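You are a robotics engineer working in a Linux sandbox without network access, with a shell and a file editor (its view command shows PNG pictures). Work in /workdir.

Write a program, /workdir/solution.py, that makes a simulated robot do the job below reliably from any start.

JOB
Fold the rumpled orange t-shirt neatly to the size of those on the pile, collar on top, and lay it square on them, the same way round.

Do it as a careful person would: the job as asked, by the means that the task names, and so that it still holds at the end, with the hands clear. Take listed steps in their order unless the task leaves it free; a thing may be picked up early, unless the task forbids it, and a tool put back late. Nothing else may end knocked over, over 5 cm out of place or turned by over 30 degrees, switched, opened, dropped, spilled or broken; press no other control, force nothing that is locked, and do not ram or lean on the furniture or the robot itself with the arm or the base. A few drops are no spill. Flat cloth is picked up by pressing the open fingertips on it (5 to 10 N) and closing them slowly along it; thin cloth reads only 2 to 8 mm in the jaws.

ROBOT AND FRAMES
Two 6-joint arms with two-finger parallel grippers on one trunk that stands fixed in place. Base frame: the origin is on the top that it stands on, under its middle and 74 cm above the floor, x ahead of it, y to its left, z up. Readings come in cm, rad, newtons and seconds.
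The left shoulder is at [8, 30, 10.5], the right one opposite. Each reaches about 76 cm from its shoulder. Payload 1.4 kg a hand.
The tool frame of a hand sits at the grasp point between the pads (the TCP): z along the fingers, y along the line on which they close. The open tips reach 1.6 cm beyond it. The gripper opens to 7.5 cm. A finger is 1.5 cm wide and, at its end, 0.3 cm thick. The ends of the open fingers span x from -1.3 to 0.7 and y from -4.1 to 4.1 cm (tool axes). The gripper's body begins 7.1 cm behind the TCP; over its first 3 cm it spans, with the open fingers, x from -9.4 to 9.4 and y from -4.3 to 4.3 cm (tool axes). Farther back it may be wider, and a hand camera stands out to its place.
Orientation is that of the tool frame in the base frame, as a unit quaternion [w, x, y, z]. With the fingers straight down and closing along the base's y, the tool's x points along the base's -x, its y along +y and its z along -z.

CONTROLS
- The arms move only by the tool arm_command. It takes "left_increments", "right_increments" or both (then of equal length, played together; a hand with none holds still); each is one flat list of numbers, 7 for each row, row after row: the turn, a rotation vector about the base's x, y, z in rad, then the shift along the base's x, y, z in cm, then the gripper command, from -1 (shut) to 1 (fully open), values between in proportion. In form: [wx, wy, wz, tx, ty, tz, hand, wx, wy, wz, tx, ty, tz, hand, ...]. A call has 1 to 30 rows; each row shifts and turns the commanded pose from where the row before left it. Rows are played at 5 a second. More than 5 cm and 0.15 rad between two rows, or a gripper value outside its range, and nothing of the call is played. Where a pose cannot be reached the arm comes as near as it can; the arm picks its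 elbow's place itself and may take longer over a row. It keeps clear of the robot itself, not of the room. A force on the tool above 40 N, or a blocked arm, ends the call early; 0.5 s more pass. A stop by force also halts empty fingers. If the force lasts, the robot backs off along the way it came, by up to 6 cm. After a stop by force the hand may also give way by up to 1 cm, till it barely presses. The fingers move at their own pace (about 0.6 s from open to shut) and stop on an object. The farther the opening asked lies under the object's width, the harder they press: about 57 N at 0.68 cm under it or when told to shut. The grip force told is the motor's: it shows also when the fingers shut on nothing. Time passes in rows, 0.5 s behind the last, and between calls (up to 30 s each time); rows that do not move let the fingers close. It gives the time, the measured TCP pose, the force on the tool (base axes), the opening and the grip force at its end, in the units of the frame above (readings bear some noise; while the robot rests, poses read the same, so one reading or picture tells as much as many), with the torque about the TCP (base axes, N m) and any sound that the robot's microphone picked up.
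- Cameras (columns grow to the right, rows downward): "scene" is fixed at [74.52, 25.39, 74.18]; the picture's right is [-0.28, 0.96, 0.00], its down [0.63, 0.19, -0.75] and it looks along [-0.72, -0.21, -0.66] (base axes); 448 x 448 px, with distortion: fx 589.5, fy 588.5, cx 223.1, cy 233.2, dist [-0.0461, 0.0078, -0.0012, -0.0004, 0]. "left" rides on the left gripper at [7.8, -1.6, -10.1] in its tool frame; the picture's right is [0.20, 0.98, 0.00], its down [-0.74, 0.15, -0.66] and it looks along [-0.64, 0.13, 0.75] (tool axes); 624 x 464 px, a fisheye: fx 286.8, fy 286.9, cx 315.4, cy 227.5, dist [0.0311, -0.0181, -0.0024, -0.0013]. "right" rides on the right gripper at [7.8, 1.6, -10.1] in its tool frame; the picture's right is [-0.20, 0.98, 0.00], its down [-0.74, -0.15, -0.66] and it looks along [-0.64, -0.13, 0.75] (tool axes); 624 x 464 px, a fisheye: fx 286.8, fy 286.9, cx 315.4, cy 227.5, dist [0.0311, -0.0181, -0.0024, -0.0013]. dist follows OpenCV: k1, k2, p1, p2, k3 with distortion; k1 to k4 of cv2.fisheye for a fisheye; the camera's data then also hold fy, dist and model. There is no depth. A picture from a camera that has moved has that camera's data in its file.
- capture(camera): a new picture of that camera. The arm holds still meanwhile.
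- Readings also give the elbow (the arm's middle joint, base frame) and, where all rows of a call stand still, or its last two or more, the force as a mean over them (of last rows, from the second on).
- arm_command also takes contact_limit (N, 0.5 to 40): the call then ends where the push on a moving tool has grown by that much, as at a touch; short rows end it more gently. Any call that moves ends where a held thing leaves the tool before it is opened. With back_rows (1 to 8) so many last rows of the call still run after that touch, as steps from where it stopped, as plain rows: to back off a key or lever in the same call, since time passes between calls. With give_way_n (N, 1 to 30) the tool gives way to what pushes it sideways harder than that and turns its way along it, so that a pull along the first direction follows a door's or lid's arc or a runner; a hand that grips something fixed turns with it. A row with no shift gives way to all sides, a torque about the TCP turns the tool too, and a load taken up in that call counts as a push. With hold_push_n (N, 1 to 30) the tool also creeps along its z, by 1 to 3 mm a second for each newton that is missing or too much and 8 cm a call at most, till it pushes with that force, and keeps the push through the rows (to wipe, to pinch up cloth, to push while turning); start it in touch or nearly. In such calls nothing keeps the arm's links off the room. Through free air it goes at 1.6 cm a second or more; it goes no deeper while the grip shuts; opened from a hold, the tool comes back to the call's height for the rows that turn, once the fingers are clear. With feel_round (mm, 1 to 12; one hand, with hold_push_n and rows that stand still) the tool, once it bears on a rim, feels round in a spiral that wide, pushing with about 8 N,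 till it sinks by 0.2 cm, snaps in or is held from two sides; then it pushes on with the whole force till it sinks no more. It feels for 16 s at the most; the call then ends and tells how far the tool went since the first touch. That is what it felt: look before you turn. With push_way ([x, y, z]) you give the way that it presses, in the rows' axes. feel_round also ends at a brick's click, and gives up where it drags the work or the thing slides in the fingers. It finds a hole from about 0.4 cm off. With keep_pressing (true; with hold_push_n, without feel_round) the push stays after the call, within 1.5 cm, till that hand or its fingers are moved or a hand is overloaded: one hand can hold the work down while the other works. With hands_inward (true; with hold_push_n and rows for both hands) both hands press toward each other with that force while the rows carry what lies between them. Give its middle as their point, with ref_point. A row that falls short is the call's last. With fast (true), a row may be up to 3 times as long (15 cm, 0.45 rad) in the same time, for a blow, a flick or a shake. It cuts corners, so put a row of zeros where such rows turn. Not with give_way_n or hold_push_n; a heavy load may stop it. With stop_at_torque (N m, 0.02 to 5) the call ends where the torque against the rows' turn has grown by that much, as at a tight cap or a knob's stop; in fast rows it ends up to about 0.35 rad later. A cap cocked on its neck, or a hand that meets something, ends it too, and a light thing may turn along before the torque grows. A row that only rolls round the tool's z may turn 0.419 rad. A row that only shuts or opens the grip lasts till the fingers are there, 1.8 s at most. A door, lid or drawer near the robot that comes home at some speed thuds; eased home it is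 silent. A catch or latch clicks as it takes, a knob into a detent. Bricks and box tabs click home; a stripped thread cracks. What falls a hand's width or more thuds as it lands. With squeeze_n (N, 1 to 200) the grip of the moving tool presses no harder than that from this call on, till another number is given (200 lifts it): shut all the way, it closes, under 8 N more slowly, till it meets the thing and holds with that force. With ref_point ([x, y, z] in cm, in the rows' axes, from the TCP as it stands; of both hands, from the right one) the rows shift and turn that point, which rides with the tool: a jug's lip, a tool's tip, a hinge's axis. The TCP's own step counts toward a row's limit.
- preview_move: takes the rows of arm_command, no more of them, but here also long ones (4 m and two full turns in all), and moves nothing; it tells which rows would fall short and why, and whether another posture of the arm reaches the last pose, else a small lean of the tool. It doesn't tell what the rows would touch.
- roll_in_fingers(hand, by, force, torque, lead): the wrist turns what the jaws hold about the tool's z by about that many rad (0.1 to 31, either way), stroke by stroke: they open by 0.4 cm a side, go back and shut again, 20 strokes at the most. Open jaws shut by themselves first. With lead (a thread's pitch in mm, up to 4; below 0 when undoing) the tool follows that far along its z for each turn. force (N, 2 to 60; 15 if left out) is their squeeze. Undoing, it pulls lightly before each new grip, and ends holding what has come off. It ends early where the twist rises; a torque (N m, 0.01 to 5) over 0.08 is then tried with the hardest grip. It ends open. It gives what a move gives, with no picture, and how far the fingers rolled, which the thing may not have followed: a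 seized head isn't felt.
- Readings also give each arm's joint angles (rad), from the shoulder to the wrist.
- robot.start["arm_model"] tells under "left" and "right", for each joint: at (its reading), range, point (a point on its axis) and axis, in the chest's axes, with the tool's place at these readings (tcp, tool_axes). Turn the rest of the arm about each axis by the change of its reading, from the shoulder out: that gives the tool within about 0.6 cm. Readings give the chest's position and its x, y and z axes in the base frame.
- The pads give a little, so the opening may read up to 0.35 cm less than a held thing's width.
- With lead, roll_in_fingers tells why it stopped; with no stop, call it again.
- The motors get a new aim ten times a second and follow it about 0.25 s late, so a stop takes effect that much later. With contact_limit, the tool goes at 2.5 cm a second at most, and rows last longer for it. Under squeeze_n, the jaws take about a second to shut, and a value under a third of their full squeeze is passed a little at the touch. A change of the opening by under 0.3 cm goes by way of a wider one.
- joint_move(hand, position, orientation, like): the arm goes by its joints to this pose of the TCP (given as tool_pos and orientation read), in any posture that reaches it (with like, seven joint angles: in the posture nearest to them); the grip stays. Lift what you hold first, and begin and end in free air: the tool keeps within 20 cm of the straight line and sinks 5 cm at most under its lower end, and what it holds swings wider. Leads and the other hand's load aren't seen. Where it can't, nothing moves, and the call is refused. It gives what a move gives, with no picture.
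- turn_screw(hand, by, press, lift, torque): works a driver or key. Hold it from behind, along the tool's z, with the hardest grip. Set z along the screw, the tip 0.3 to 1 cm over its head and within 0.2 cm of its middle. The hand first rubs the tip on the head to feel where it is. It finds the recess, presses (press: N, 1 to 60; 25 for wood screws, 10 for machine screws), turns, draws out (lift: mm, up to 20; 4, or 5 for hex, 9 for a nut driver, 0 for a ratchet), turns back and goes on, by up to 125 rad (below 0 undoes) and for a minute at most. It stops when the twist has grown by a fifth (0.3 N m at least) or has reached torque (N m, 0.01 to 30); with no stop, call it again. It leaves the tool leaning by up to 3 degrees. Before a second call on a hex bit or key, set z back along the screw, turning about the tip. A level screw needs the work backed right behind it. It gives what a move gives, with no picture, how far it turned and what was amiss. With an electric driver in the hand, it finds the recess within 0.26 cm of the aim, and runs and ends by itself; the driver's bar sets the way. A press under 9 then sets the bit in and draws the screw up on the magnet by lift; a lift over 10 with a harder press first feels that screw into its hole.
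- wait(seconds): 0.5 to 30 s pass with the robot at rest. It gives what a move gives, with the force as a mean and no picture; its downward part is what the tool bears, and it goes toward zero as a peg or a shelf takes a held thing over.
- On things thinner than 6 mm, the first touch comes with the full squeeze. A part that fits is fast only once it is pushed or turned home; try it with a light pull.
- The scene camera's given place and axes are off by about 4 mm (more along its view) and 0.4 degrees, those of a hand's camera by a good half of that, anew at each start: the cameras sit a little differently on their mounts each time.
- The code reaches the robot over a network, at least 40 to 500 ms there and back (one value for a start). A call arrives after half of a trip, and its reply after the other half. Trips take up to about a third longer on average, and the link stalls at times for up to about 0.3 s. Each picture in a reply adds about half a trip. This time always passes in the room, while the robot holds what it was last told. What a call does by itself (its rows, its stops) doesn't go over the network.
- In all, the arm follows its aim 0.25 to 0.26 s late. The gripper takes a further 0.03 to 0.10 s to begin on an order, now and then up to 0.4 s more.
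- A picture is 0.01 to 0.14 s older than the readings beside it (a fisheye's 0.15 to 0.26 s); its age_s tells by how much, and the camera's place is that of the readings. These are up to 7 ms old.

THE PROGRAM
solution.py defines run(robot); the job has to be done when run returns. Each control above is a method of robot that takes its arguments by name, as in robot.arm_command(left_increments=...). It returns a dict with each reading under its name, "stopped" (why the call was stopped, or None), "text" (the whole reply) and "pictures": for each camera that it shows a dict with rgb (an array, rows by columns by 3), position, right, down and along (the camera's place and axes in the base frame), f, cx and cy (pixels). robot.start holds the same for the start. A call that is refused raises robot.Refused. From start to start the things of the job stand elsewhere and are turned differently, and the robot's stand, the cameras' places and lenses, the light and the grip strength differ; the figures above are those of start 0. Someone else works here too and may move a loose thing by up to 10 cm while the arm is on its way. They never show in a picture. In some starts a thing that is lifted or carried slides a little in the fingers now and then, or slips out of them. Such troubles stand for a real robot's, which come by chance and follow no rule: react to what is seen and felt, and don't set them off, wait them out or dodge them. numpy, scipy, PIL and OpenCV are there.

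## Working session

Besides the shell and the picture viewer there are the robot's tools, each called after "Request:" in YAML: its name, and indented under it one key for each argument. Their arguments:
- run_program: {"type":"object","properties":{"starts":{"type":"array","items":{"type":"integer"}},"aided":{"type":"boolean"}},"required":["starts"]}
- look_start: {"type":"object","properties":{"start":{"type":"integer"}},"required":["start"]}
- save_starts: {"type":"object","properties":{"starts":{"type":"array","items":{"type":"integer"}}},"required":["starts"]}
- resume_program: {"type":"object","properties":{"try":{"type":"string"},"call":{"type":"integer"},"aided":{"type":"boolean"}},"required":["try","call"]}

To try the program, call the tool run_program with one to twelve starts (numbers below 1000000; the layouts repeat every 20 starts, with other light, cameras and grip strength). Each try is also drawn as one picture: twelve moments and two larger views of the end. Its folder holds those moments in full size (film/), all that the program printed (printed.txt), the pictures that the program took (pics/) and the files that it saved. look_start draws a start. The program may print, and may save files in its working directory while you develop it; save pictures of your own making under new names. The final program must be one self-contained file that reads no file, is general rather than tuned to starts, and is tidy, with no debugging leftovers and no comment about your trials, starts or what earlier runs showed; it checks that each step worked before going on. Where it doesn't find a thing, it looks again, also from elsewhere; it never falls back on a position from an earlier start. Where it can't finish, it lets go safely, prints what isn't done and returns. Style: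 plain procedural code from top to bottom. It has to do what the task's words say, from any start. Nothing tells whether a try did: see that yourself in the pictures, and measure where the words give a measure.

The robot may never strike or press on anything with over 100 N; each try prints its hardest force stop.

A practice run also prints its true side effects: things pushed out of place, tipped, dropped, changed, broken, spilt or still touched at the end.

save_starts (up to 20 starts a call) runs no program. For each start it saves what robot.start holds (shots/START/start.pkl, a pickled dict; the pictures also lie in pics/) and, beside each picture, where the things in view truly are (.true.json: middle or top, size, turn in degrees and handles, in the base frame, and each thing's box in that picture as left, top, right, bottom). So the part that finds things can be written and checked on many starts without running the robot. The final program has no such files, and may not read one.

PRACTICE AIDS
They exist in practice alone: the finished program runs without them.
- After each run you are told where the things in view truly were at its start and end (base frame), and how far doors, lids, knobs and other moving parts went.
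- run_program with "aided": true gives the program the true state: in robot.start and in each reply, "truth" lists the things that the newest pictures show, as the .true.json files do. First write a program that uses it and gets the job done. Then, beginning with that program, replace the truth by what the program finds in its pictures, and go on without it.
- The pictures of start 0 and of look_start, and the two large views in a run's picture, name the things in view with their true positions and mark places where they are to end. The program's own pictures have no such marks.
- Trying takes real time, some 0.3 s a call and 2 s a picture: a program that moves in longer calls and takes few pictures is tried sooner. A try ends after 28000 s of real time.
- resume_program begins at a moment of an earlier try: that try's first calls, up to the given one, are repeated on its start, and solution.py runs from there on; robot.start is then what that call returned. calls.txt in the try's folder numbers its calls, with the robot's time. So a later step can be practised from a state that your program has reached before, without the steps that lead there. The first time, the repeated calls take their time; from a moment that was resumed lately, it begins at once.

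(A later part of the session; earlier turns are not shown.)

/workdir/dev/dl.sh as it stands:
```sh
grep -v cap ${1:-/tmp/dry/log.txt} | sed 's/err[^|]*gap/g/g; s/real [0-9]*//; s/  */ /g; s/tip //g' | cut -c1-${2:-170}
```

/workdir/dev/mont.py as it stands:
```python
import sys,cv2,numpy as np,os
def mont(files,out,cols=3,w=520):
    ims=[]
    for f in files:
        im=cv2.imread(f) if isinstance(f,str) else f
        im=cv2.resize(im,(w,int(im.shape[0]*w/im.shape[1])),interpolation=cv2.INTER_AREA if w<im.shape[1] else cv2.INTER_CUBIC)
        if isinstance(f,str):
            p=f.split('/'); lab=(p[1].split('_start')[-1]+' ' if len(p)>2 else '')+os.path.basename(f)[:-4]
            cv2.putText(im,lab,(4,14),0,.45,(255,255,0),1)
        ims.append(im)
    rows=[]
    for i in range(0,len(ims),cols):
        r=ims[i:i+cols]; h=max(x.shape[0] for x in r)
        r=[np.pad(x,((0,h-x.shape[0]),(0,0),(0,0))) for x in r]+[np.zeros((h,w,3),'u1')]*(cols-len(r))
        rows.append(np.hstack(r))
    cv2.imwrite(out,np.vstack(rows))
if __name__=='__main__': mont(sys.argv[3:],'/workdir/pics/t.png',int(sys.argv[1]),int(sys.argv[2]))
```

View /workdir/pics/t.png

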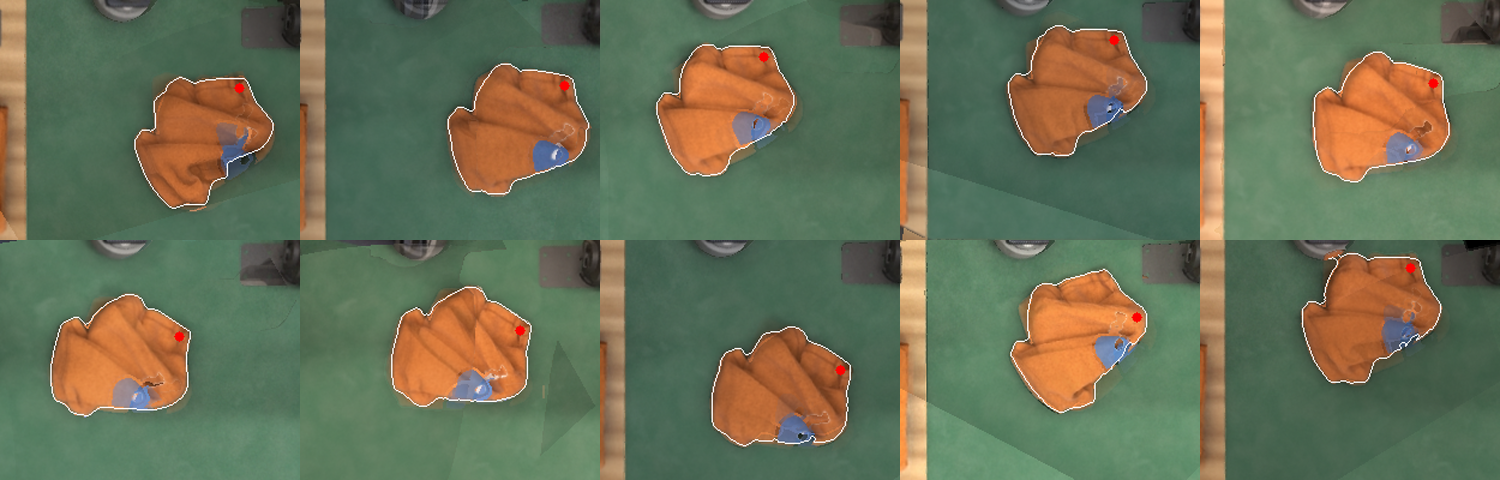

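Request:
run_program:
  starts: [0,1,2,3,5,7,8,13]
  aided: true

```text
start 0: the program ran to its end; ended at 399 s after 150 calls; force stops 0; side effects: none; picture: runs/018_start0/film.png
truly, at the start (base frame, cm): orange t-shirt middle [25.4, 13.1, 2.4], its own corners (two of the hem, then the upper outer ends) [[24.1, 15.8, 0.1], [23.4, 13.4, 0.1], [28.8, 8.8, 0.1], [17.2, 12.9, 0.7]], the middle of its top edge [31.3, 14.5, 1.0], 23% lying open; folded orange t-shirt middle [28.5, -27.5, 3.1], turned 91.0 degrees; folded orange t-shirt middle [27.5, -27.9, 1.0], turned 89.0 degrees; cool pack middle [36.2, 50.5, 0.8], turned -179.0 degrees; test strip box middle [24.2, 50.7, 0.9], turned 178.0 degrees; blue mailer left inner wall middle [27.6, 61.5, 0.2], turned to 0.0 degrees (shut 90.0, open 0.0); blue mailer left wall top middle [27.6, 65.1, 0.2], turned to 0.0 degrees (shut 90.0, open 0.0); blue mailer left front ear middle [37.0, 69.8, 0.2], turned to -0.0 degrees (shut 90.0, open 0.0); blue mailer left outer wall middle [27.6, 68.8, 0.2], turned to 0.0 degrees (shut 90.0, open 0.0)
truly, at the end (base frame, cm): orange t-shirt middle [27.8, -28.3, 5.7], its own corners (two of the hem, then the upper outer ends) [[21.2, -35.7, 4.3], [27.3, -23.1, 4.3], [25.6, -17.5, 0.4], [24.9, -35.6, 6.3]], the middle of its top edge [20.8, -29.8, 4.3], 27% lying open; folded orange t-shirt middle [28.5, -27.6, 3.1], turned 91.0 degrees; folded orange t-shirt middle [27.5, -27.9, 1.0], turned 89.0 degrees
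truly, parts that move: blue mailer left inner wall turns from 90 (shut) to 0 (open) degrees: 0 at the start, 0 to 0 on the way, 0 at the end; blue mailer left wall top turns from 90 (shut) to 0 (open) degrees: 0 at the start, 0 to 0 on the way, 0 at the end; blue mailer left front ear turns from 90 (shut) to 0 (open) degrees: -0 at the start, -0 to -0 on the way, -0 at the end; blue mailer left outer wall turns from 90 (shut) to 0 (open) degrees: 0 at the start, 0 to 0 on the way, 0 at the end; blue mailer left back ear turns from 90 (shut) to 0 (open) degrees: 0 at the start, 0 to 0 on the way, 0 at the end; blue mailer left lid wing turns from 90 (shut) to 0 (open) degrees: 0 at the start, 0 to 0 on the way, 0 at the end

start 1: the program ran to its end; ended at 312 s after 128 calls; force stops 0; side effects: none; picture: runs/018_start1/film.png
truly, at the start (base frame, cm): orange t-shirt middle [23.8, 15.3, 2.4], its own corners (two of the hem, then the upper outer ends) [[23.1, 18.2, 0.1], [21.9, 16.0, 0.1], [26.2, 10.4, 0.1], [15.7, 16.7, 0.7]], the middle of its top edge [29.9, 15.3, 1.0], 23% lying open; folded orange t-shirt middle [28.5, -27.5, 3.1], turned 91.0 degrees; folded orange t-shirt middle [27.5, -27.9, 1.0], turned 89.0 degrees; cool pack middle [36.2, 50.5, 0.8], turned -179.0 degrees; test strip box middle [24.2, 50.7, 0.9], turned 178.0 degrees; blue mailer left inner wall middle [27.6, 61.5, 0.2], turned to 0.0 degrees (shut 90.0, open 0.0); blue mailer left wall top middle [27.6, 65.1, 0.2], turned to 0.0 degrees (shut 90.0, open 0.0); blue mailer left front ear middle [37.0, 69.8, 0.2], turned to -0.0 degrees (shut 90.0, open 0.0); blue mailer left outer wall middle [27.6, 68.8, 0.2], turned to 0.0 degrees (shut 90.0, open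 0.0)
truly, at the end (base frame, cm): orange t-shirt middle [27.7, -28.4, 5.5], its own corners (two of the hem, then the upper outer ends) [[19.9, -34.8, 4.8], [20.8, -23.6, 4.8], [22.7, -30.7, 4.9], [29.1, -31.4, 4.7]], the middle of its top edge [16.8, -29.6, 4.0], 29% lying open; folded orange t-shirt middle [28.5, -27.5, 3.1], turned 91.0 degrees; folded orange t-shirt middle [27.5, -27.9, 1.0], turned 89.0 degrees
truly, parts that move: blue mailer left inner wall turns from 90 (shut) to 0 (open) degrees: 0 at the start, 0 to 0 on the way, 0 at the end; blue mailer left wall top turns from 90 (shut) to 0 (open) degrees: 0 at the start, 0 to 0 on the way, 0 at the end; blue mailer left front ear turns from 90 (shut) to 0 (open) degrees: -0 at the start, -0 to -0 on the way, -0 at the end; blue mailer left outer wall turns from 90 (shut) to 0 (open) degrees: 0 at the start, 0 to 0 on the way, 0 at the end; blue mailer left back ear turns from 90 (shut) to 0 (open) degrees: 0 at the start, 0 to 0 on the way, 0 at the end; blue mailer left lid wing turns from 90 (shut) to 0 (open) degrees: 0 at the start, 0 to 0 on the way, 0 at the end; blue mailer back wall turns from 90 (shut) to 0 (open) degrees: -0 at the start, -0 to -0 on the way, -0 at the end

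start 2: the program ran to its end; ended at 120 s after 67 calls; force stops 0; side effects: none; picture: runs/018_start2/film.png
truly, at the start (base frame, cm): orange t-shirt middle [20.2, 0.4, 2.4], its own corners (two of the hem, then the upper outer ends) [[19.0, 3.2, 0.1], [18.2, 0.8, 0.1], [23.3, -4.1, 0.1], [11.9, 0.6, 0.7]], the middle of its top edge [26.2, 1.4, 1.0], 23% lying open; folded orange t-shirt middle [28.5, -32.5, 3.1], turned 91.0 degrees; folded orange t-shirt middle [27.5, -32.9, 1.0], turned 89.0 degrees; cool pack middle [36.2, 45.5, 0.8], turned -179.0 degrees; test strip box middle [24.2, 45.7, 0.9], turned 178.0 degrees; blue mailer left inner wall middle [27.6, 56.5, 0.2], turned to 0.0 degrees (shut 90.0, open 0.0); pond sample flask middle [12.5, 45.5, 1.0], turned -178.0 degrees; blue mailer left wall top middle [27.6, 60.1, 0.2], turned to 0.0 degrees (shut 90.0, open 0.0); blue mailer left front ear middle [37.0, 64.8, 0.2], turned to -0.0 degrees (shut 90.0, open 0.0); blue mailer left outer wall middle [27.6, 63.8, 0.2], turned to 0.0 degrees (shut 90.0, open 0.0)
truly, at the end (base frame, cm): orange t-shirt middle [23.0, 11.5, 0.5], its own corners (two of the hem, then the upper outer ends) [[43.5, 27.1, 1.2], [41.4, -3.9, 1.1], [11.5, -12.1, 0.1], [20.9, 33.5, 0.4]], the middle of its top edge [22.7, 7.6, 0.2], 71% lying open; folded orange t-shirt middle [28.5, -32.5, 3.1], turned 91.0 degrees; cool pack middle [36.2, 45.5, 0.8], turned -179.0 degrees; folded orange t-shirt middle [27.5, -32.9, 1.0], turned 89.0 degrees; test strip box middle [24.2, 45.7, 0.9], turned 178.0 degrees; pond sample flask middle [12.5, 45.5, 1.0], turned -178.0 degrees; blue mailer left back ear middle [18.3, 64.8, 0.2], turned to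 0.0 degrees (shut 90.0, open 0.0)
truly, parts that move: blue mailer left inner wall turns from 90 (shut) to 0 (open) degrees: 0 at the start, 0 to 0 on the way, 0 at the end; blue mailer left wall top turns from 90 (shut) to 0 (open) degrees: 0 at the start, 0 to 0 on the way, 0 at the end; blue mailer left front ear turns from 90 (shut) to 0 (open) degrees: -0 at the start, -0 to -0 on the way, -0 at the end; blue mailer left outer wall turns from 90 (shut) to 0 (open) degrees: 0 at the start, 0 to 0 on the way, 0 at the end; blue mailer left back ear turns from 90 (shut) to 0 (open) degrees: 0 at the start, 0 to 0 on the way, 0 at the end; blue mailer left lid wing turns from 90 (shut) to 0 (open) degrees: 0 at the start, 0 to 0 on the way, 0 at the end
a move fell short
a move fell short
a move fell short

start 3: the program ran to its end; ended at 421 s after 162 calls; force stops 0; side effects: club tee is still touched; picture: runs/018_start3/film.png
truly, at the start (base frame, cm): orange t-shirt middle [18.0, 8.2, 2.4], its own corners (two of the hem, then the upper outer ends) [[16.9, 11.1, 0.1], [16.0, 8.7, 0.1], [21.0, 3.7, 0.1], [9.8, 8.8, 0.7]], the middle of its top edge [24.1, 9.0, 1.0], 23% lying open; folded orange t-shirt middle [28.5, -27.5, 3.1], turned 91.0 degrees; cool pack middle [36.2, 50.5, 0.8], turned -179.0 degrees; test strip box middle [24.2, 50.7, 0.9], turned 178.0 degrees; pond sample flask middle [12.5, 50.5, 1.0], turned -178.0 degrees; blue mailer left inner wall middle [27.6, 61.5, 0.2], turned to 0.0 degrees (shut 90.0, open 0.0); blue mailer left wall top middle [27.6, 65.1, 0.2], turned to 0.0 degrees (shut 90.0, open 0.0); blue mailer left front ear middle [37.0, 69.8, 0.2], turned to -0.0 degrees (shut 90.0, open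 0.0); blue mailer left outer wall middle [27.6, 68.8, 0.2], turned to 0.0 degrees (shut 90.0, open 0.0)
truly, at the end (base frame, cm): orange t-shirt middle [54.0, 9.7, 26.4], its own corners (two of the hem, then the upper outer ends) [[56.3, -4.2, 8.2], [52.8, -14.3, 34.6], [57.0, 9.3, 23.9], [57.1, 18.3, 17.4]], the middle of its top edge [54.9, 29.1, 33.7], 19% lying open; folded orange t-shirt middle [28.5, -27.5, 3.1], turned 91.0 degrees
truly, parts that move: blue mailer left inner wall turns from 90 (shut) to 0 (open) degrees: 0 at the start, 0 to 0 on the way, 0 at the end; blue mailer left wall top turns from 90 (shut) to 0 (open) degrees: 0 at the start, 0 to 0 on the way, 0 at the end; blue mailer left front ear turns from 90 (shut) to 0 (open) degrees: -0 at the start, -0 to -0 on the way, -0 at the end; blue mailer left outer wall turns from 90 (shut) to 0 (open) degrees: 0 at the start, 0 to 0 on the way, 0 at the end; blue mailer left back ear turns from 90 (shut) to 0 (open) degrees: 0 at the start, 0 to 0 on the way, 0 at the end; blue mailer left lid wing turns from 90 (shut) to 0 (open) degrees: 0 at the start, 0 to 0 on the way, 0 at the end
the cloth lies out of reach
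a move fell short
FAILED

start 5: the program ran to its end; ended at 396 s after 154 calls; force stops 0; side effects: none; picture: runs/018_start5/film.png
truly, at the start (base frame, cm): orange t-shirt middle [22.0, -0.4, 2.4], its own corners (two of the hem, then the upper outer ends) [[22.4, 2.6, 0.1], [20.5, 1.0, 0.1], [22.4, -5.9, 0.1], [15.1, 4.0, 0.7]], the middle of its top edge [27.7, -2.7, 1.0], 23% lying open; cool pack middle [36.2, 40.5, 0.8], turned -179.0 degrees; folded orange t-shirt middle [28.5, -37.5, 3.1], turned 91.0 degrees; folded orange t-shirt middle [27.5, -37.9, 1.0], turned 89.0 degrees; test strip box middle [24.2, 40.7, 0.9], turned 178.0 degrees; blue mailer left inner wall middle [27.6, 51.5, 0.2], turned to 0.0 degrees (shut 90.0, open 0.0); blue mailer left wall top middle [27.6, 55.1, 0.2], turned to 0.0 degrees (shut 90.0, open 0.0); blue mailer left front ear middle [37.0, 59.8, 0.2], turned to -0.0 degrees (shut 90.0, open 0.0); blue mailer left outer wall middle [27.6, 58.8, 0.2], turned to 0.0 degrees (shut 90.0, open 0.0); blue mailer left back ear middle [18.3, 59.8, 0.2], turned to 0.0 degrees (shut 90.0, open 0.0); blue mailer front wall middle [37.1, 72.5, 0.2], turned to 0.0 degrees (shut 90.0, open 0.0)
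truly, at the end (base frame, cm): orange t-shirt middle [28.7, -34.9, 6.0], its own corners (two of the hem, then the upper outer ends) [[29.3, -22.8, 1.5], [25.1, -31.9, 6.0], [27.3, -31.2, 4.3], [26.7, -43.9, 4.3]], the middle of its top edge [21.0, -39.1, 4.3], 25% lying open; test strip box middle [24.2, 40.7, 0.9], turned 178.0 degrees; cool pack middle [36.2, 40.5, 0.8], turned -179.0 degrees; folded orange t-shirt middle [28.5, -37.5, 3.1], turned 91.0 degrees
truly, parts that move: blue mailer left inner wall turns from 90 (shut) to 0 (open) degrees: 0 at the start, 0 to 0 on the way, 0 at the end; blue mailer left wall top turns from 90 (shut) to 0 (open) degrees: 0 at the start, 0 to 0 on the way, 0 at the end; blue mailer left front ear turns from 90 (shut) to 0 (open) degrees: -0 at the start, -0 to -0 on the way, -0 at the end; blue mailer left outer wall turns from 90 (shut) to 0 (open) degrees: 0 at the start, 0 to 0 on the way, 0 at the end; blue mailer left back ear turns from 90 (shut) to 0 (open) degrees: 0 at the start, 0 to 0 on the way, 0 at the end; blue mailer front wall turns from 90 (shut) to 0 (open) degrees: 0 at the start, 0 to 0 on the way, 0 at the end; blue mailer left lid wing turns from 90 (shut) to 0 (open) degrees: 0 at the start, 0 to 0 on the way, 0 at the end; blue mailer back wall turns from 90 (shut) to 0 (open) degrees: -0 at the start, -0 to -0 on the way, -0 at the end

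start 7: the program ran to its end; ended at 362 s after 138 calls; force stops 0; side effects: none; picture: runs/018_start7/film.png
truly, at the start (base frame, cm): orange t-shirt middle [27.7, 9.4, 2.4], its own corners (two of the hem, then the upper outer ends) [[28.2, 12.4, 0.1], [26.2, 10.8, 0.1], [27.9, 3.9, 0.1], [20.9, 14.1, 0.7]], the middle of its top edge [33.2, 6.9, 1.0], 23% lying open; folded orange t-shirt middle [28.5, -27.5, 3.1], turned 91.0 degrees; folded orange t-shirt middle [27.5, -27.9, 1.0], turned 89.0 degrees; cool pack middle [36.2, 50.5, 0.8], turned -179.0 degrees; test strip box middle [24.2, 50.7, 0.9], turned 178.0 degrees; blue mailer left inner wall middle [27.6, 61.5, 0.2], turned to 0.0 degrees (shut 90.0, open 0.0); blue mailer left wall top middle [27.6, 65.1, 0.2], turned to 0.0 degrees (shut 90.0, open 0.0); blue mailer left front ear middle [37.0, 69.8, 0.2], turned to -0.0 degrees (shut 90.0, open 0.0); blue mailer left outer wall middle [27.6, 68.8, 0.2], turned to 0.0 degrees (shut 90.0, open 0.0)
truly, at the end (base frame, cm): orange t-shirt middle [29.4, -24.7, 4.8], its own corners (two of the hem, then the upper outer ends) [[37.1, -19.2, 0.9], [29.0, -18.3, 1.4], [23.7, -18.4, 2.2], [29.0, -37.8, 2.7]], the middle of its top edge [19.5, -29.5, 4.3], 33% lying open; folded orange t-shirt middle [28.5, -27.5, 3.1], turned 91.0 degrees; folded orange t-shirt middle [27.5, -27.9, 1.0], turned 89.0 degrees
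truly, parts that move: blue mailer left inner wall turns from 90 (shut) to 0 (open) degrees: 0 at the start, 0 to 0 on the way, 0 at the end; blue mailer left wall top turns from 90 (shut) to 0 (open) degrees: 0 at the start, 0 to 0 on the way, 0 at the end; blue mailer left front ear turns from 90 (shut) to 0 (open) degrees: -0 at the start, -0 to -0 on the way, -0 at the end; blue mailer left outer wall turns from 90 (shut) to 0 (open) degrees: 0 at the start, 0 to 0 on the way, 0 at the end; blue mailer left back ear turns from 90 (shut) to 0 (open) degrees: 0 at the start, 0 to 0 on the way, 0 at the end; blue mailer left lid wing turns from 90 (shut) to 0 (open) degrees: 0 at the start, 0 to 0 on the way, 0 at the end

start 8: the program ran to its end; ended at 424 s after 185 calls; force stops 0; side effects: club tee is still touched; picture: runs/018_start8/film.png
truly, at the start (base frame, cm): orange t-shirt middle [19.4, 8.9, 2.4], its own corners (two of the hem, then the upper outer ends) [[17.5, 11.3, 0.1], [17.3, 8.8, 0.1], [23.5, 5.4, 0.1], [11.3, 7.0, 0.7]], the middle of its top edge [24.9, 11.4, 1.0], 23% lying open; folded orange t-shirt middle [28.5, -27.5, 3.1], turned 91.0 degrees; cool pack middle [36.2, 50.5, 0.8], turned -179.0 degrees; test strip box middle [24.2, 50.7, 0.9], turned 178.0 degrees; pond sample flask middle [12.5, 50.5, 1.0], turned -178.0 degrees; blue mailer left inner wall middle [27.6, 61.5, 0.2], turned to 0.0 degrees (shut 90.0, open 0.0); blue mailer left wall top middle [27.6, 65.1, 0.2], turned to 0.0 degrees (shut 90.0, open 0.0); blue mailer left front ear middle [37.0, 69.8, 0.2], turned to -0.0 degrees (shut 90.0, open 0.0); blue mailer left outer wall middle [27.6, 68.8, 0.2], turned to 0.0 degrees (shut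 90.0, open 0.0)
truly, at the end (base frame, cm): orange t-shirt middle [53.5, 2.6, 20.2], its own corners (two of the hem, then the upper outer ends) [[55.9, -10.8, 29.9], [54.0, -13.4, 20.2], [49.7, 2.1, 10.1], [52.6, 13.8, 36.2]], the middle of its top edge [47.5, 12.5, 14.2], 20% lying open; folded orange t-shirt middle [28.5, -27.5, 3.1], turned 91.0 degrees
truly, parts that move: blue mailer left inner wall turns from 90 (shut) to 0 (open) degrees: 0 at the start, 0 to 0 on the way, 0 at the end; blue mailer left wall top turns from 90 (shut) to 0 (open) degrees: 0 at the start, 0 to 0 on the way, 0 at the end; blue mailer left front ear turns from 90 (shut) to 0 (open) degrees: -0 at the start, -0 to -0 on the way, -0 at the end; blue mailer left outer wall turns from 90 (shut) to 0 (open) degrees: 0 at the start, 0 to 0 on the way, 0 at the end; blue mailer left back ear turns from 90 (shut) to 0 (open) degrees: 0 at the start, 0 to 0 on the way, 0 at the end; blue mailer left lid wing turns from 90 (shut) to 0 (open) degrees: 0 at the start, 0 to 0 on the way, 0 at the end
the shirt hangs bunched
FAILED

start 13: the program ran to its end; ended at 156 s after 70 calls; force stops 0; side effects: none; picture: runs/018_start13/film.png
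truly, at the start (base frame, cm): orange t-shirt middle [15.3, 7.5, 2.4], its own corners (two of the hem, then the upper outer ends) [[14.1, 10.4, 0.1], [13.2, 8.0, 0.1], [18.2, 3.0, 0.1], [7.0, 8.0, 0.7]], the middle of its top edge [21.3, 8.3, 1.0], 23% lying open; folded orange t-shirt middle [28.5, -27.5, 3.1], turned 91.0 degrees; folded orange t-shirt middle [27.5, -27.9, 1.0], turned 89.0 degrees; cool pack middle [36.2, 50.5, 0.8], turned -179.0 degrees; test strip box middle [24.2, 50.7, 0.9], turned 178.0 degrees; blue mailer left inner wall middle [27.6, 61.5, 0.2], turned to 0.0 degrees (shut 90.0, open 0.0); blue mailer left wall top middle [27.6, 65.1, 0.2], turned to 0.0 degrees (shut 90.0, open 0.0); blue mailer left front ear middle [37.0, 69.8, 0.2], turned to -0.0 degrees (shut 90.0, open 0.0); blue mailer left outer wall middle [27.6, 68.8, 0.2], turned to 0.0 degrees (shut 90.0, open 0.0)
truly, at the end (base frame, cm): orange t-shirt middle [20.9, 10.2, 0.8], its own corners (two of the hem, then the upper outer ends) [[36.9, 18.1, 1.4], [38.3, 0.0, 1.0], [10.4, -11.0, 1.7], [28.4, 26.0, 0.7]], the middle of its top edge [24.7, 5.9, 0.6], 53% lying open; folded orange t-shirt middle [28.5, -27.5, 3.1], turned 91.0 degrees; folded orange t-shirt middle [27.5, -27.9, 1.0], turned 89.0 degrees; cool pack middle [36.2, 50.5, 0.8], turned -179.0 degrees; test strip box middle [24.2, 50.7, 0.9], turned 178.0 degrees; pond sample flask middle [12.5, 50.5, 1.0], turned -178.0 degrees; blue mailer left inner wall middle [27.6, 61.5, 0.2], turned to 0.0 degrees (shut 90.0, open 0.0); blue mailer left back ear middle [18.3, 69.8, 0.2], turned to 0.0 degrees (shut 90.0, open 0.0)
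truly, parts that move: blue mailer left inner wall turns from 90 (shut) to 0 (open) degrees: 0 at the start, 0 to 0 on the way, 0 at the end; blue mailer left wall top turns from 90 (shut) to 0 (open) degrees: 0 at the start, 0 to 0 on the way, 0 at the end; blue mailer left front ear turns from 90 (shut) to 0 (open) degrees: -0 at the start, -0 to -0 on the way, -0 at the end; blue mailer left outer wall turns from 90 (shut) to 0 (open) degrees: 0 at the start, 0 to 0 on the way, 0 at the end; blue mailer left back ear turns from 90 (shut) to 0 (open) degrees: 0 at the start, 0 to 0 on the way, 0 at the end; blue mailer left lid wing turns from 90 (shut) to 0 (open) degrees: 0 at the start, 0 to 0 on the way, 0 at the end
a move fell short
a move fell short
a move fell short
```

```bash
cd /workdir; python3 dev/mont.py 5 390 runs/018_start0/*_top.jpg runs/018_start1/*_top.jpg; grep -h "out of reach" runs/018_start{2,3,13}/log.txt | cut -c1-600 | head -8
```

```text
# 49 t 84.1 real 600 rows 17  | l tip [22.3 -5.6 13. ] [-16   4  -4] err [11.1  5.3  3.8] F [-2  5 -3] gap 3.53 left hand out of reach, approached as far as the arm can: row 15 (row 15: the arm would meet the other arm; short by 4.1 cm and 0.087 rad)
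# 57 t 99.2 real 620 rows 17  | l tip [22.7 -5.9 12.6] [-16   4  -4] err [11.4  5.   3.4] F [-2  4 -2] gap 3.56 left hand out of reach, approached as far as the arm can: row 15 (row 15: the arm would meet the other arm; short by 4.2 cm and 0.087 rad)
# 65 t 114.3 real 639 rows 17  | l tip [22.5 -5.4 12.9] [-15   4  -4] err [11.3  5.6  3.7] F [-1  3 -2] gap 3.5 left hand out of reach, approached as far as the arm can: row 14 (row 14: the arm would meet the other arm; short by 0.9 cm and 0.017 rad)
# 152 t 392.8 real 2109 rows 17  | l tip [22.5 -6.3 13.3] [-15   6  -7] err [11.4  5.9  4.1] F [-2  2 -1] gap 3.46 left hand out of reach, approached as far as the arm can: row 14 (row 14: the arm would meet the other arm; short by 0.8 cm and 0.017 rad)
# 27 t 38.3 real 71 rows 12  | l tip [ 6.5 14.5  0.6] [-30   0  -1] err [ 0.1 -0.2  1.4] F [-1  0  2] gap 3.53 left hand out of reach, approached as far as the arm can: row 6 (row 6: the arm would meet the robot's body; short by 0.8 cm and 0.0 rad)
# 28 t 39.9 real 86 rows 2  | l tip [ 6.5 14.7  0.4] [-30   0   0] err [ 0.1 -0.1  1.3] F [ 0 -1  2] gap 0.23 left hand out of reach, approached as far as the arm can: row 1 (row 1: the arm would meet the robot's body; short by 1.5 cm and 0.017 rad)
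# 60 t 132.8 real 804 rows 16  | l tip [19.7 -6.1 12.2] [-18   7  -5] err [9.1 4.4 3. ] F [-2  4 -2] gap 3.49 left hand out of reach, approached as far as the arm can: row 14 (row 14: the arm would meet the other arm; short by 2.0 cm and 0.035 rad)
# 68 t 150.3 real 824 rows 16  | l tip [21.3 -6.6 12.3] [-16   6  -6] err [10.7  4.   3. ] F [-3  6 -3] gap 3.48 left hand out of reach, approached as far as the arm can: row 14 (row 14: the arm would meet the other arm; short by 3.0 cm and 0.052 rad) the left forearm leant on something, up to 4 N
```

View /workdir/pics/t.png

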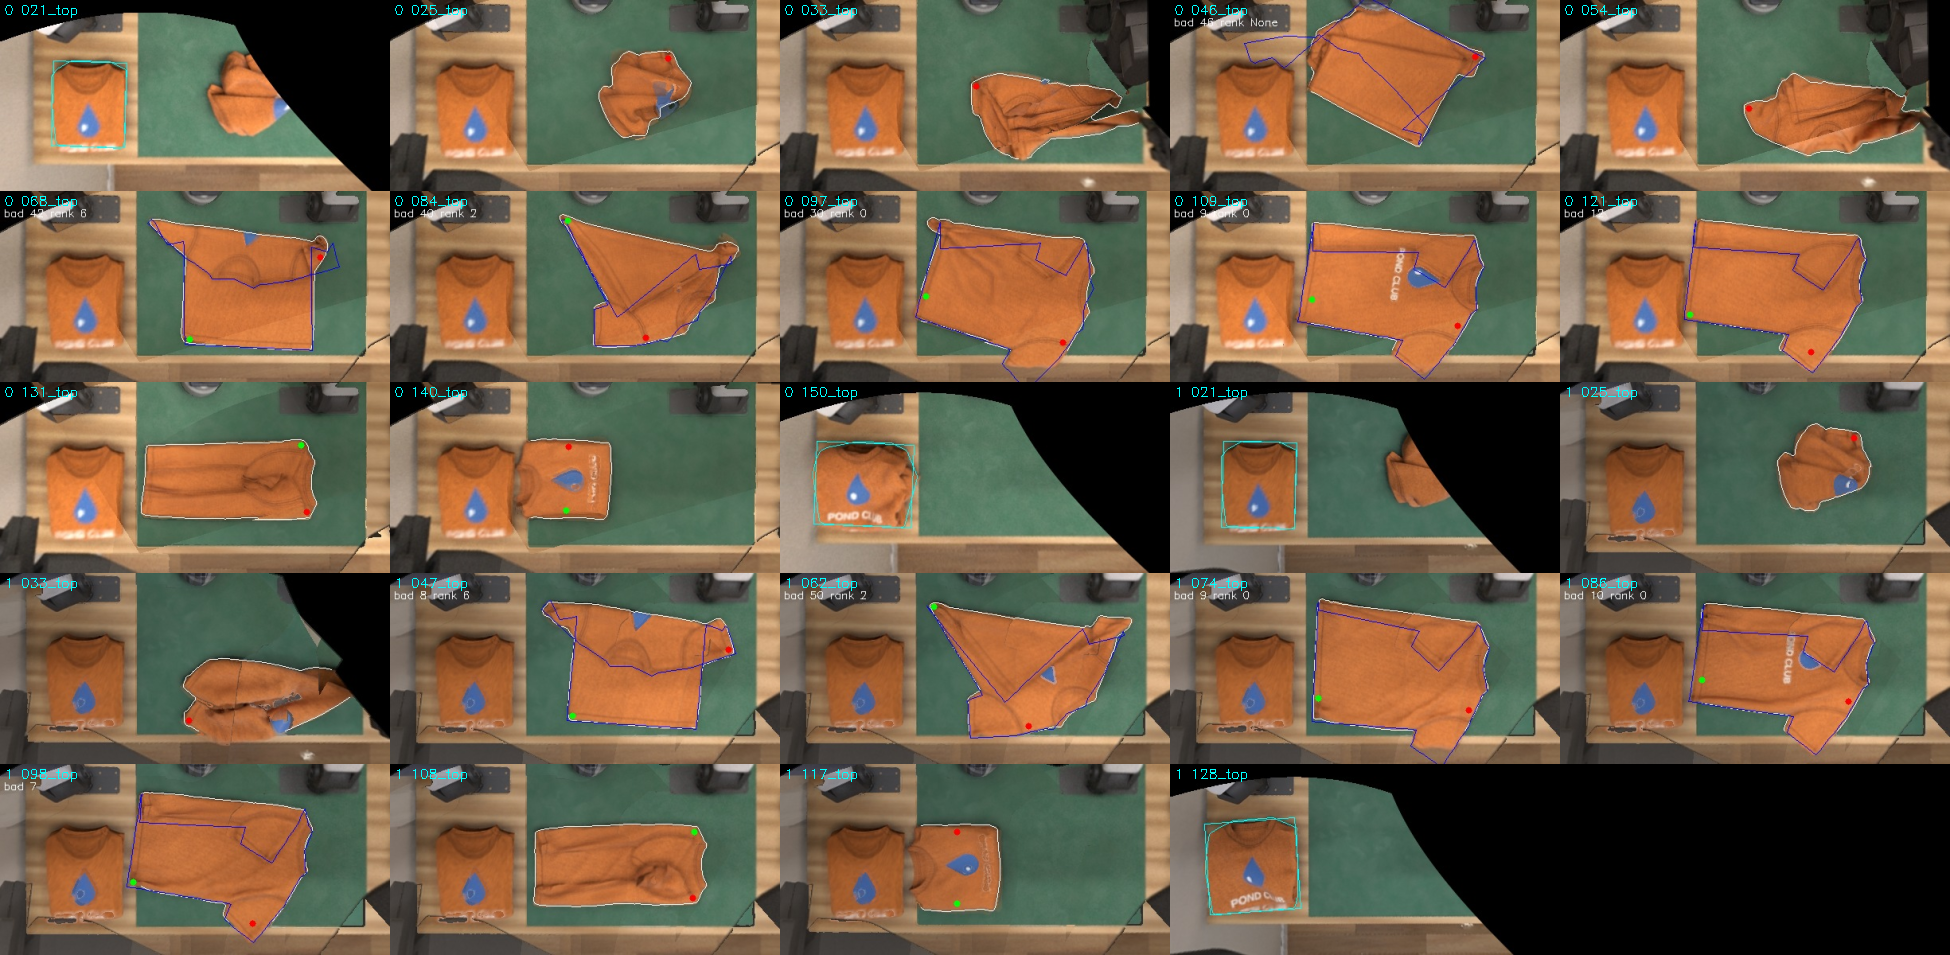

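```bash
cd /workdir && python3 dev/mont.py 6 330 $(for s in 5 7 3; do ls runs/018_start$s/*_top.jpg | tail -n +3; done); cp pics/t.png pics/u.png; python3 dev/mont.py 6 330 $(for s in 8 2 13; do ls runs/018_start$s/*_top.jpg | tail -n +3; done); for s in 0 1 5 7; do dev/dl.sh runs/018_start$s/log.txt | grep -A8 "== stack"; done
```

```text
== stack 140
pinch [array([18.2, -5.2]), array([34.2, -5.8])] [[-91.0, 10.0, 12.0], [89.0, 10.0, 12.0]] 0.0
# 141 t 369.6 rows 23 | l [16.1 -1.3 9.6] [-91 11 12] g 6.01 | r [36.2 -9.8 9.6] [87 13 9] g 6.01
# 142 t 378.3 rows 13 | l [19. -6. 0.7] [-92 12 15] g 0.33 | r [33.3 -5.4 0.9] [87 11 13] g 0.76
# 143 t 380.7 rows 8 | l [19.3 -5.2 12.4] [-93 13 15] g 0.33 | r [32.9 -5.6 12.5] [85 16 8] g 0.66
# 144 t 385.2 rows 18 | l [ 27.4 -20.5 13.5] [-180 -4 22] g 0.33 | r [ 27.6 -34.1 13.2] [0 3 6] g 0.66
# 145 t 387.4 rows 7 | l [ 27.9 -20.7 6.6] [180 -2 16] g 0.33 | r [ 27.5 -34.7 5.9] [2 0 5] g 0.66
# 146 t 388.7 rows 3 | l [ 28. -19.7 5.6] [180 -2 15] g 3.04 | r [ 27.4 -35.8 5.5] [ 3 -1 2] g 2.97
# 147 t 390.9 rows 7 | l [ 27.7 -16.8 11.3] [-179 -1 14] g 3.04 | r [ 27.1 -38.2 12.1] [ 6 -3 -8] g 2.97
== stack 117
pinch [array([19. , -5.6]), array([37. , -5.6])] [[-90.0, 10.0, 12.0], [90.0, 10.0, 12.0]] 0.0
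# 118 t 285.9 rows 22 | l [18. -3.5 9.5] [-89 11 11] g 5.98 | r [37.8 -7.5 9.6] [88 13 8] g 6.01
# 119 t 290.1 rows 12 | l [19.6 -6.1 0.6] [-90 12 14] g 1.53 | r [36.2 -5.6 0.9] [89 11 13] g 1.79 stopped in row 11 (right hand): the held thing left the tool; the comma
# 120 t 291.1 rows 2 | l [19.5 -6.3 0.4] [-90 12 14] g 0.66 | r [36.2 -5.6 0.6] [89 10 13] g 0.79
# 121 t 293.7 rows 8 | l [20. -5.3 12.6] [-92 14 15] g 0.58 | r [36. -5.5 12.2] [86 17 6] g 0.67
# 122 t 298.1 rows 18 | l [ 27. -19.5 13.4] [180 -3 18] g 0.57 | r [ 27.6 -35.3 13.1] [5 1 1] g 0.64
# 123 t 300.4 rows 7 | l [ 27.3 -19.5 6.1] [179 -1 13] g 0.57 | r [ 27.4 -35.9 5.6] [ 5 -1 0] g 0.65
# 124 t 301.9 rows 3 | l [ 27.3 -18.4 5.2] [180 0 12] g 3.01 | r [ 27.4 -37.2 5.4] [ 6 -2 -3] g 2.96
== stack 144
pinch [array([ 19. , -10.2]), array([ 37.6, -10.4])] [[-92.0, 13.0, 12.0], [89.0, 11.0, 12.0]] 0.01
# 145 t 365.8 rows 22 | l [18.5 -8.7 9.3] [-93 17 13] g 6.0 | r [ 38.2 -11.7 9.6] [87 14 10] g 6.0
# 146 t 374.4 rows 12 | l [ 20.3 -11.2 0.6] [-93 16 15] g 0.66 | r [ 37.2 -10. 0.6] [88 12 12] g 0.63
# 147 t 377.0 rows 8 | l [ 20.3 -10. 12.4] [-94 19 16] g 0.63 | r [ 36.3 -10.2 12.9] [84 17 8] g 0.36
# 148 t 382.2 rows 21 | l [ 27.7 -29.6 14. ] [-180 -7 36] g 0.63 | r [ 27.1 -45.6 13.7] [ 7 -2 -2] g 0.33
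# 149 t 384.3 rows 7 | l [ 27.8 -29.8 6.7] [179 -6 30] g 0.63 | r [ 27.2 -46.3 5.9] [ 7 -3 -4] g 0.33
# 150 t 385.5 rows 3 | l [ 27.8 -28.6 5.5] [179 -6 30] g 3.0 | r [ 27.2 -47.9 5.9] [ 8 -4 -8] g 3.06
# 151 t 387.6 rows 7 | l [ 27.9 -25.9 13.2] [-180 -6 29] g 3.0 | r [ 26.9 -49.9 12.6] [ 11 -6 -14] g 3.03
== stack 128
pinch [array([17.8, -5.6]), array([34.6, -5.8])] [[-90.0, 10.0, 12.0], [90.0, 10.0, 12.0]] 0.0
# 129 t 330.6 rows 22 | l [16.2 -2.3 9.6] [-90 11 12] g 6.05 | r [35.8 -8.9 9.5] [88 12 9] g 5.96
# 130 t 339.4 rows 12 | l [18.6 -6.1 0.7] [-91 12 15] g 0.53 | r [33.2 -5.7 1. ] [89 11 14] g 0.81
# 131 t 341.9 rows 8 | l [19. -5.4 13.2] [-92 15 16] g 0.45 | r [33. -5.7 12.5] [86 16 8] g 0.7
# 132 t 346.5 rows 18 | l [ 26.7 -20.4 14. ] [178 -4 21] g 0.45 | r [ 26.8 -34.5 13.3] [3 2 5] g 0.64
# 133 t 348.8 rows 7 | l [ 27. -20.7 6.3] [178 -1 14] g 0.45 | r [ 26.5 -35. 5.7] [ 4 -1 4] g 0.64
# 134 t 350.9 rows 3 | l [ 27.2 -19. 5.4] [179 0 13] g 2.94 | r [ 26.4 -36.6 5.6] [ 4 -1 0] g 2.97
# 135 t 353.2 rows 7 | l [ 27. -16.4 12.5] [179 0 13] g 2.94 | r [ 26.5 -38.9 12.4] [ 8 -4 -11] g 2.97
```

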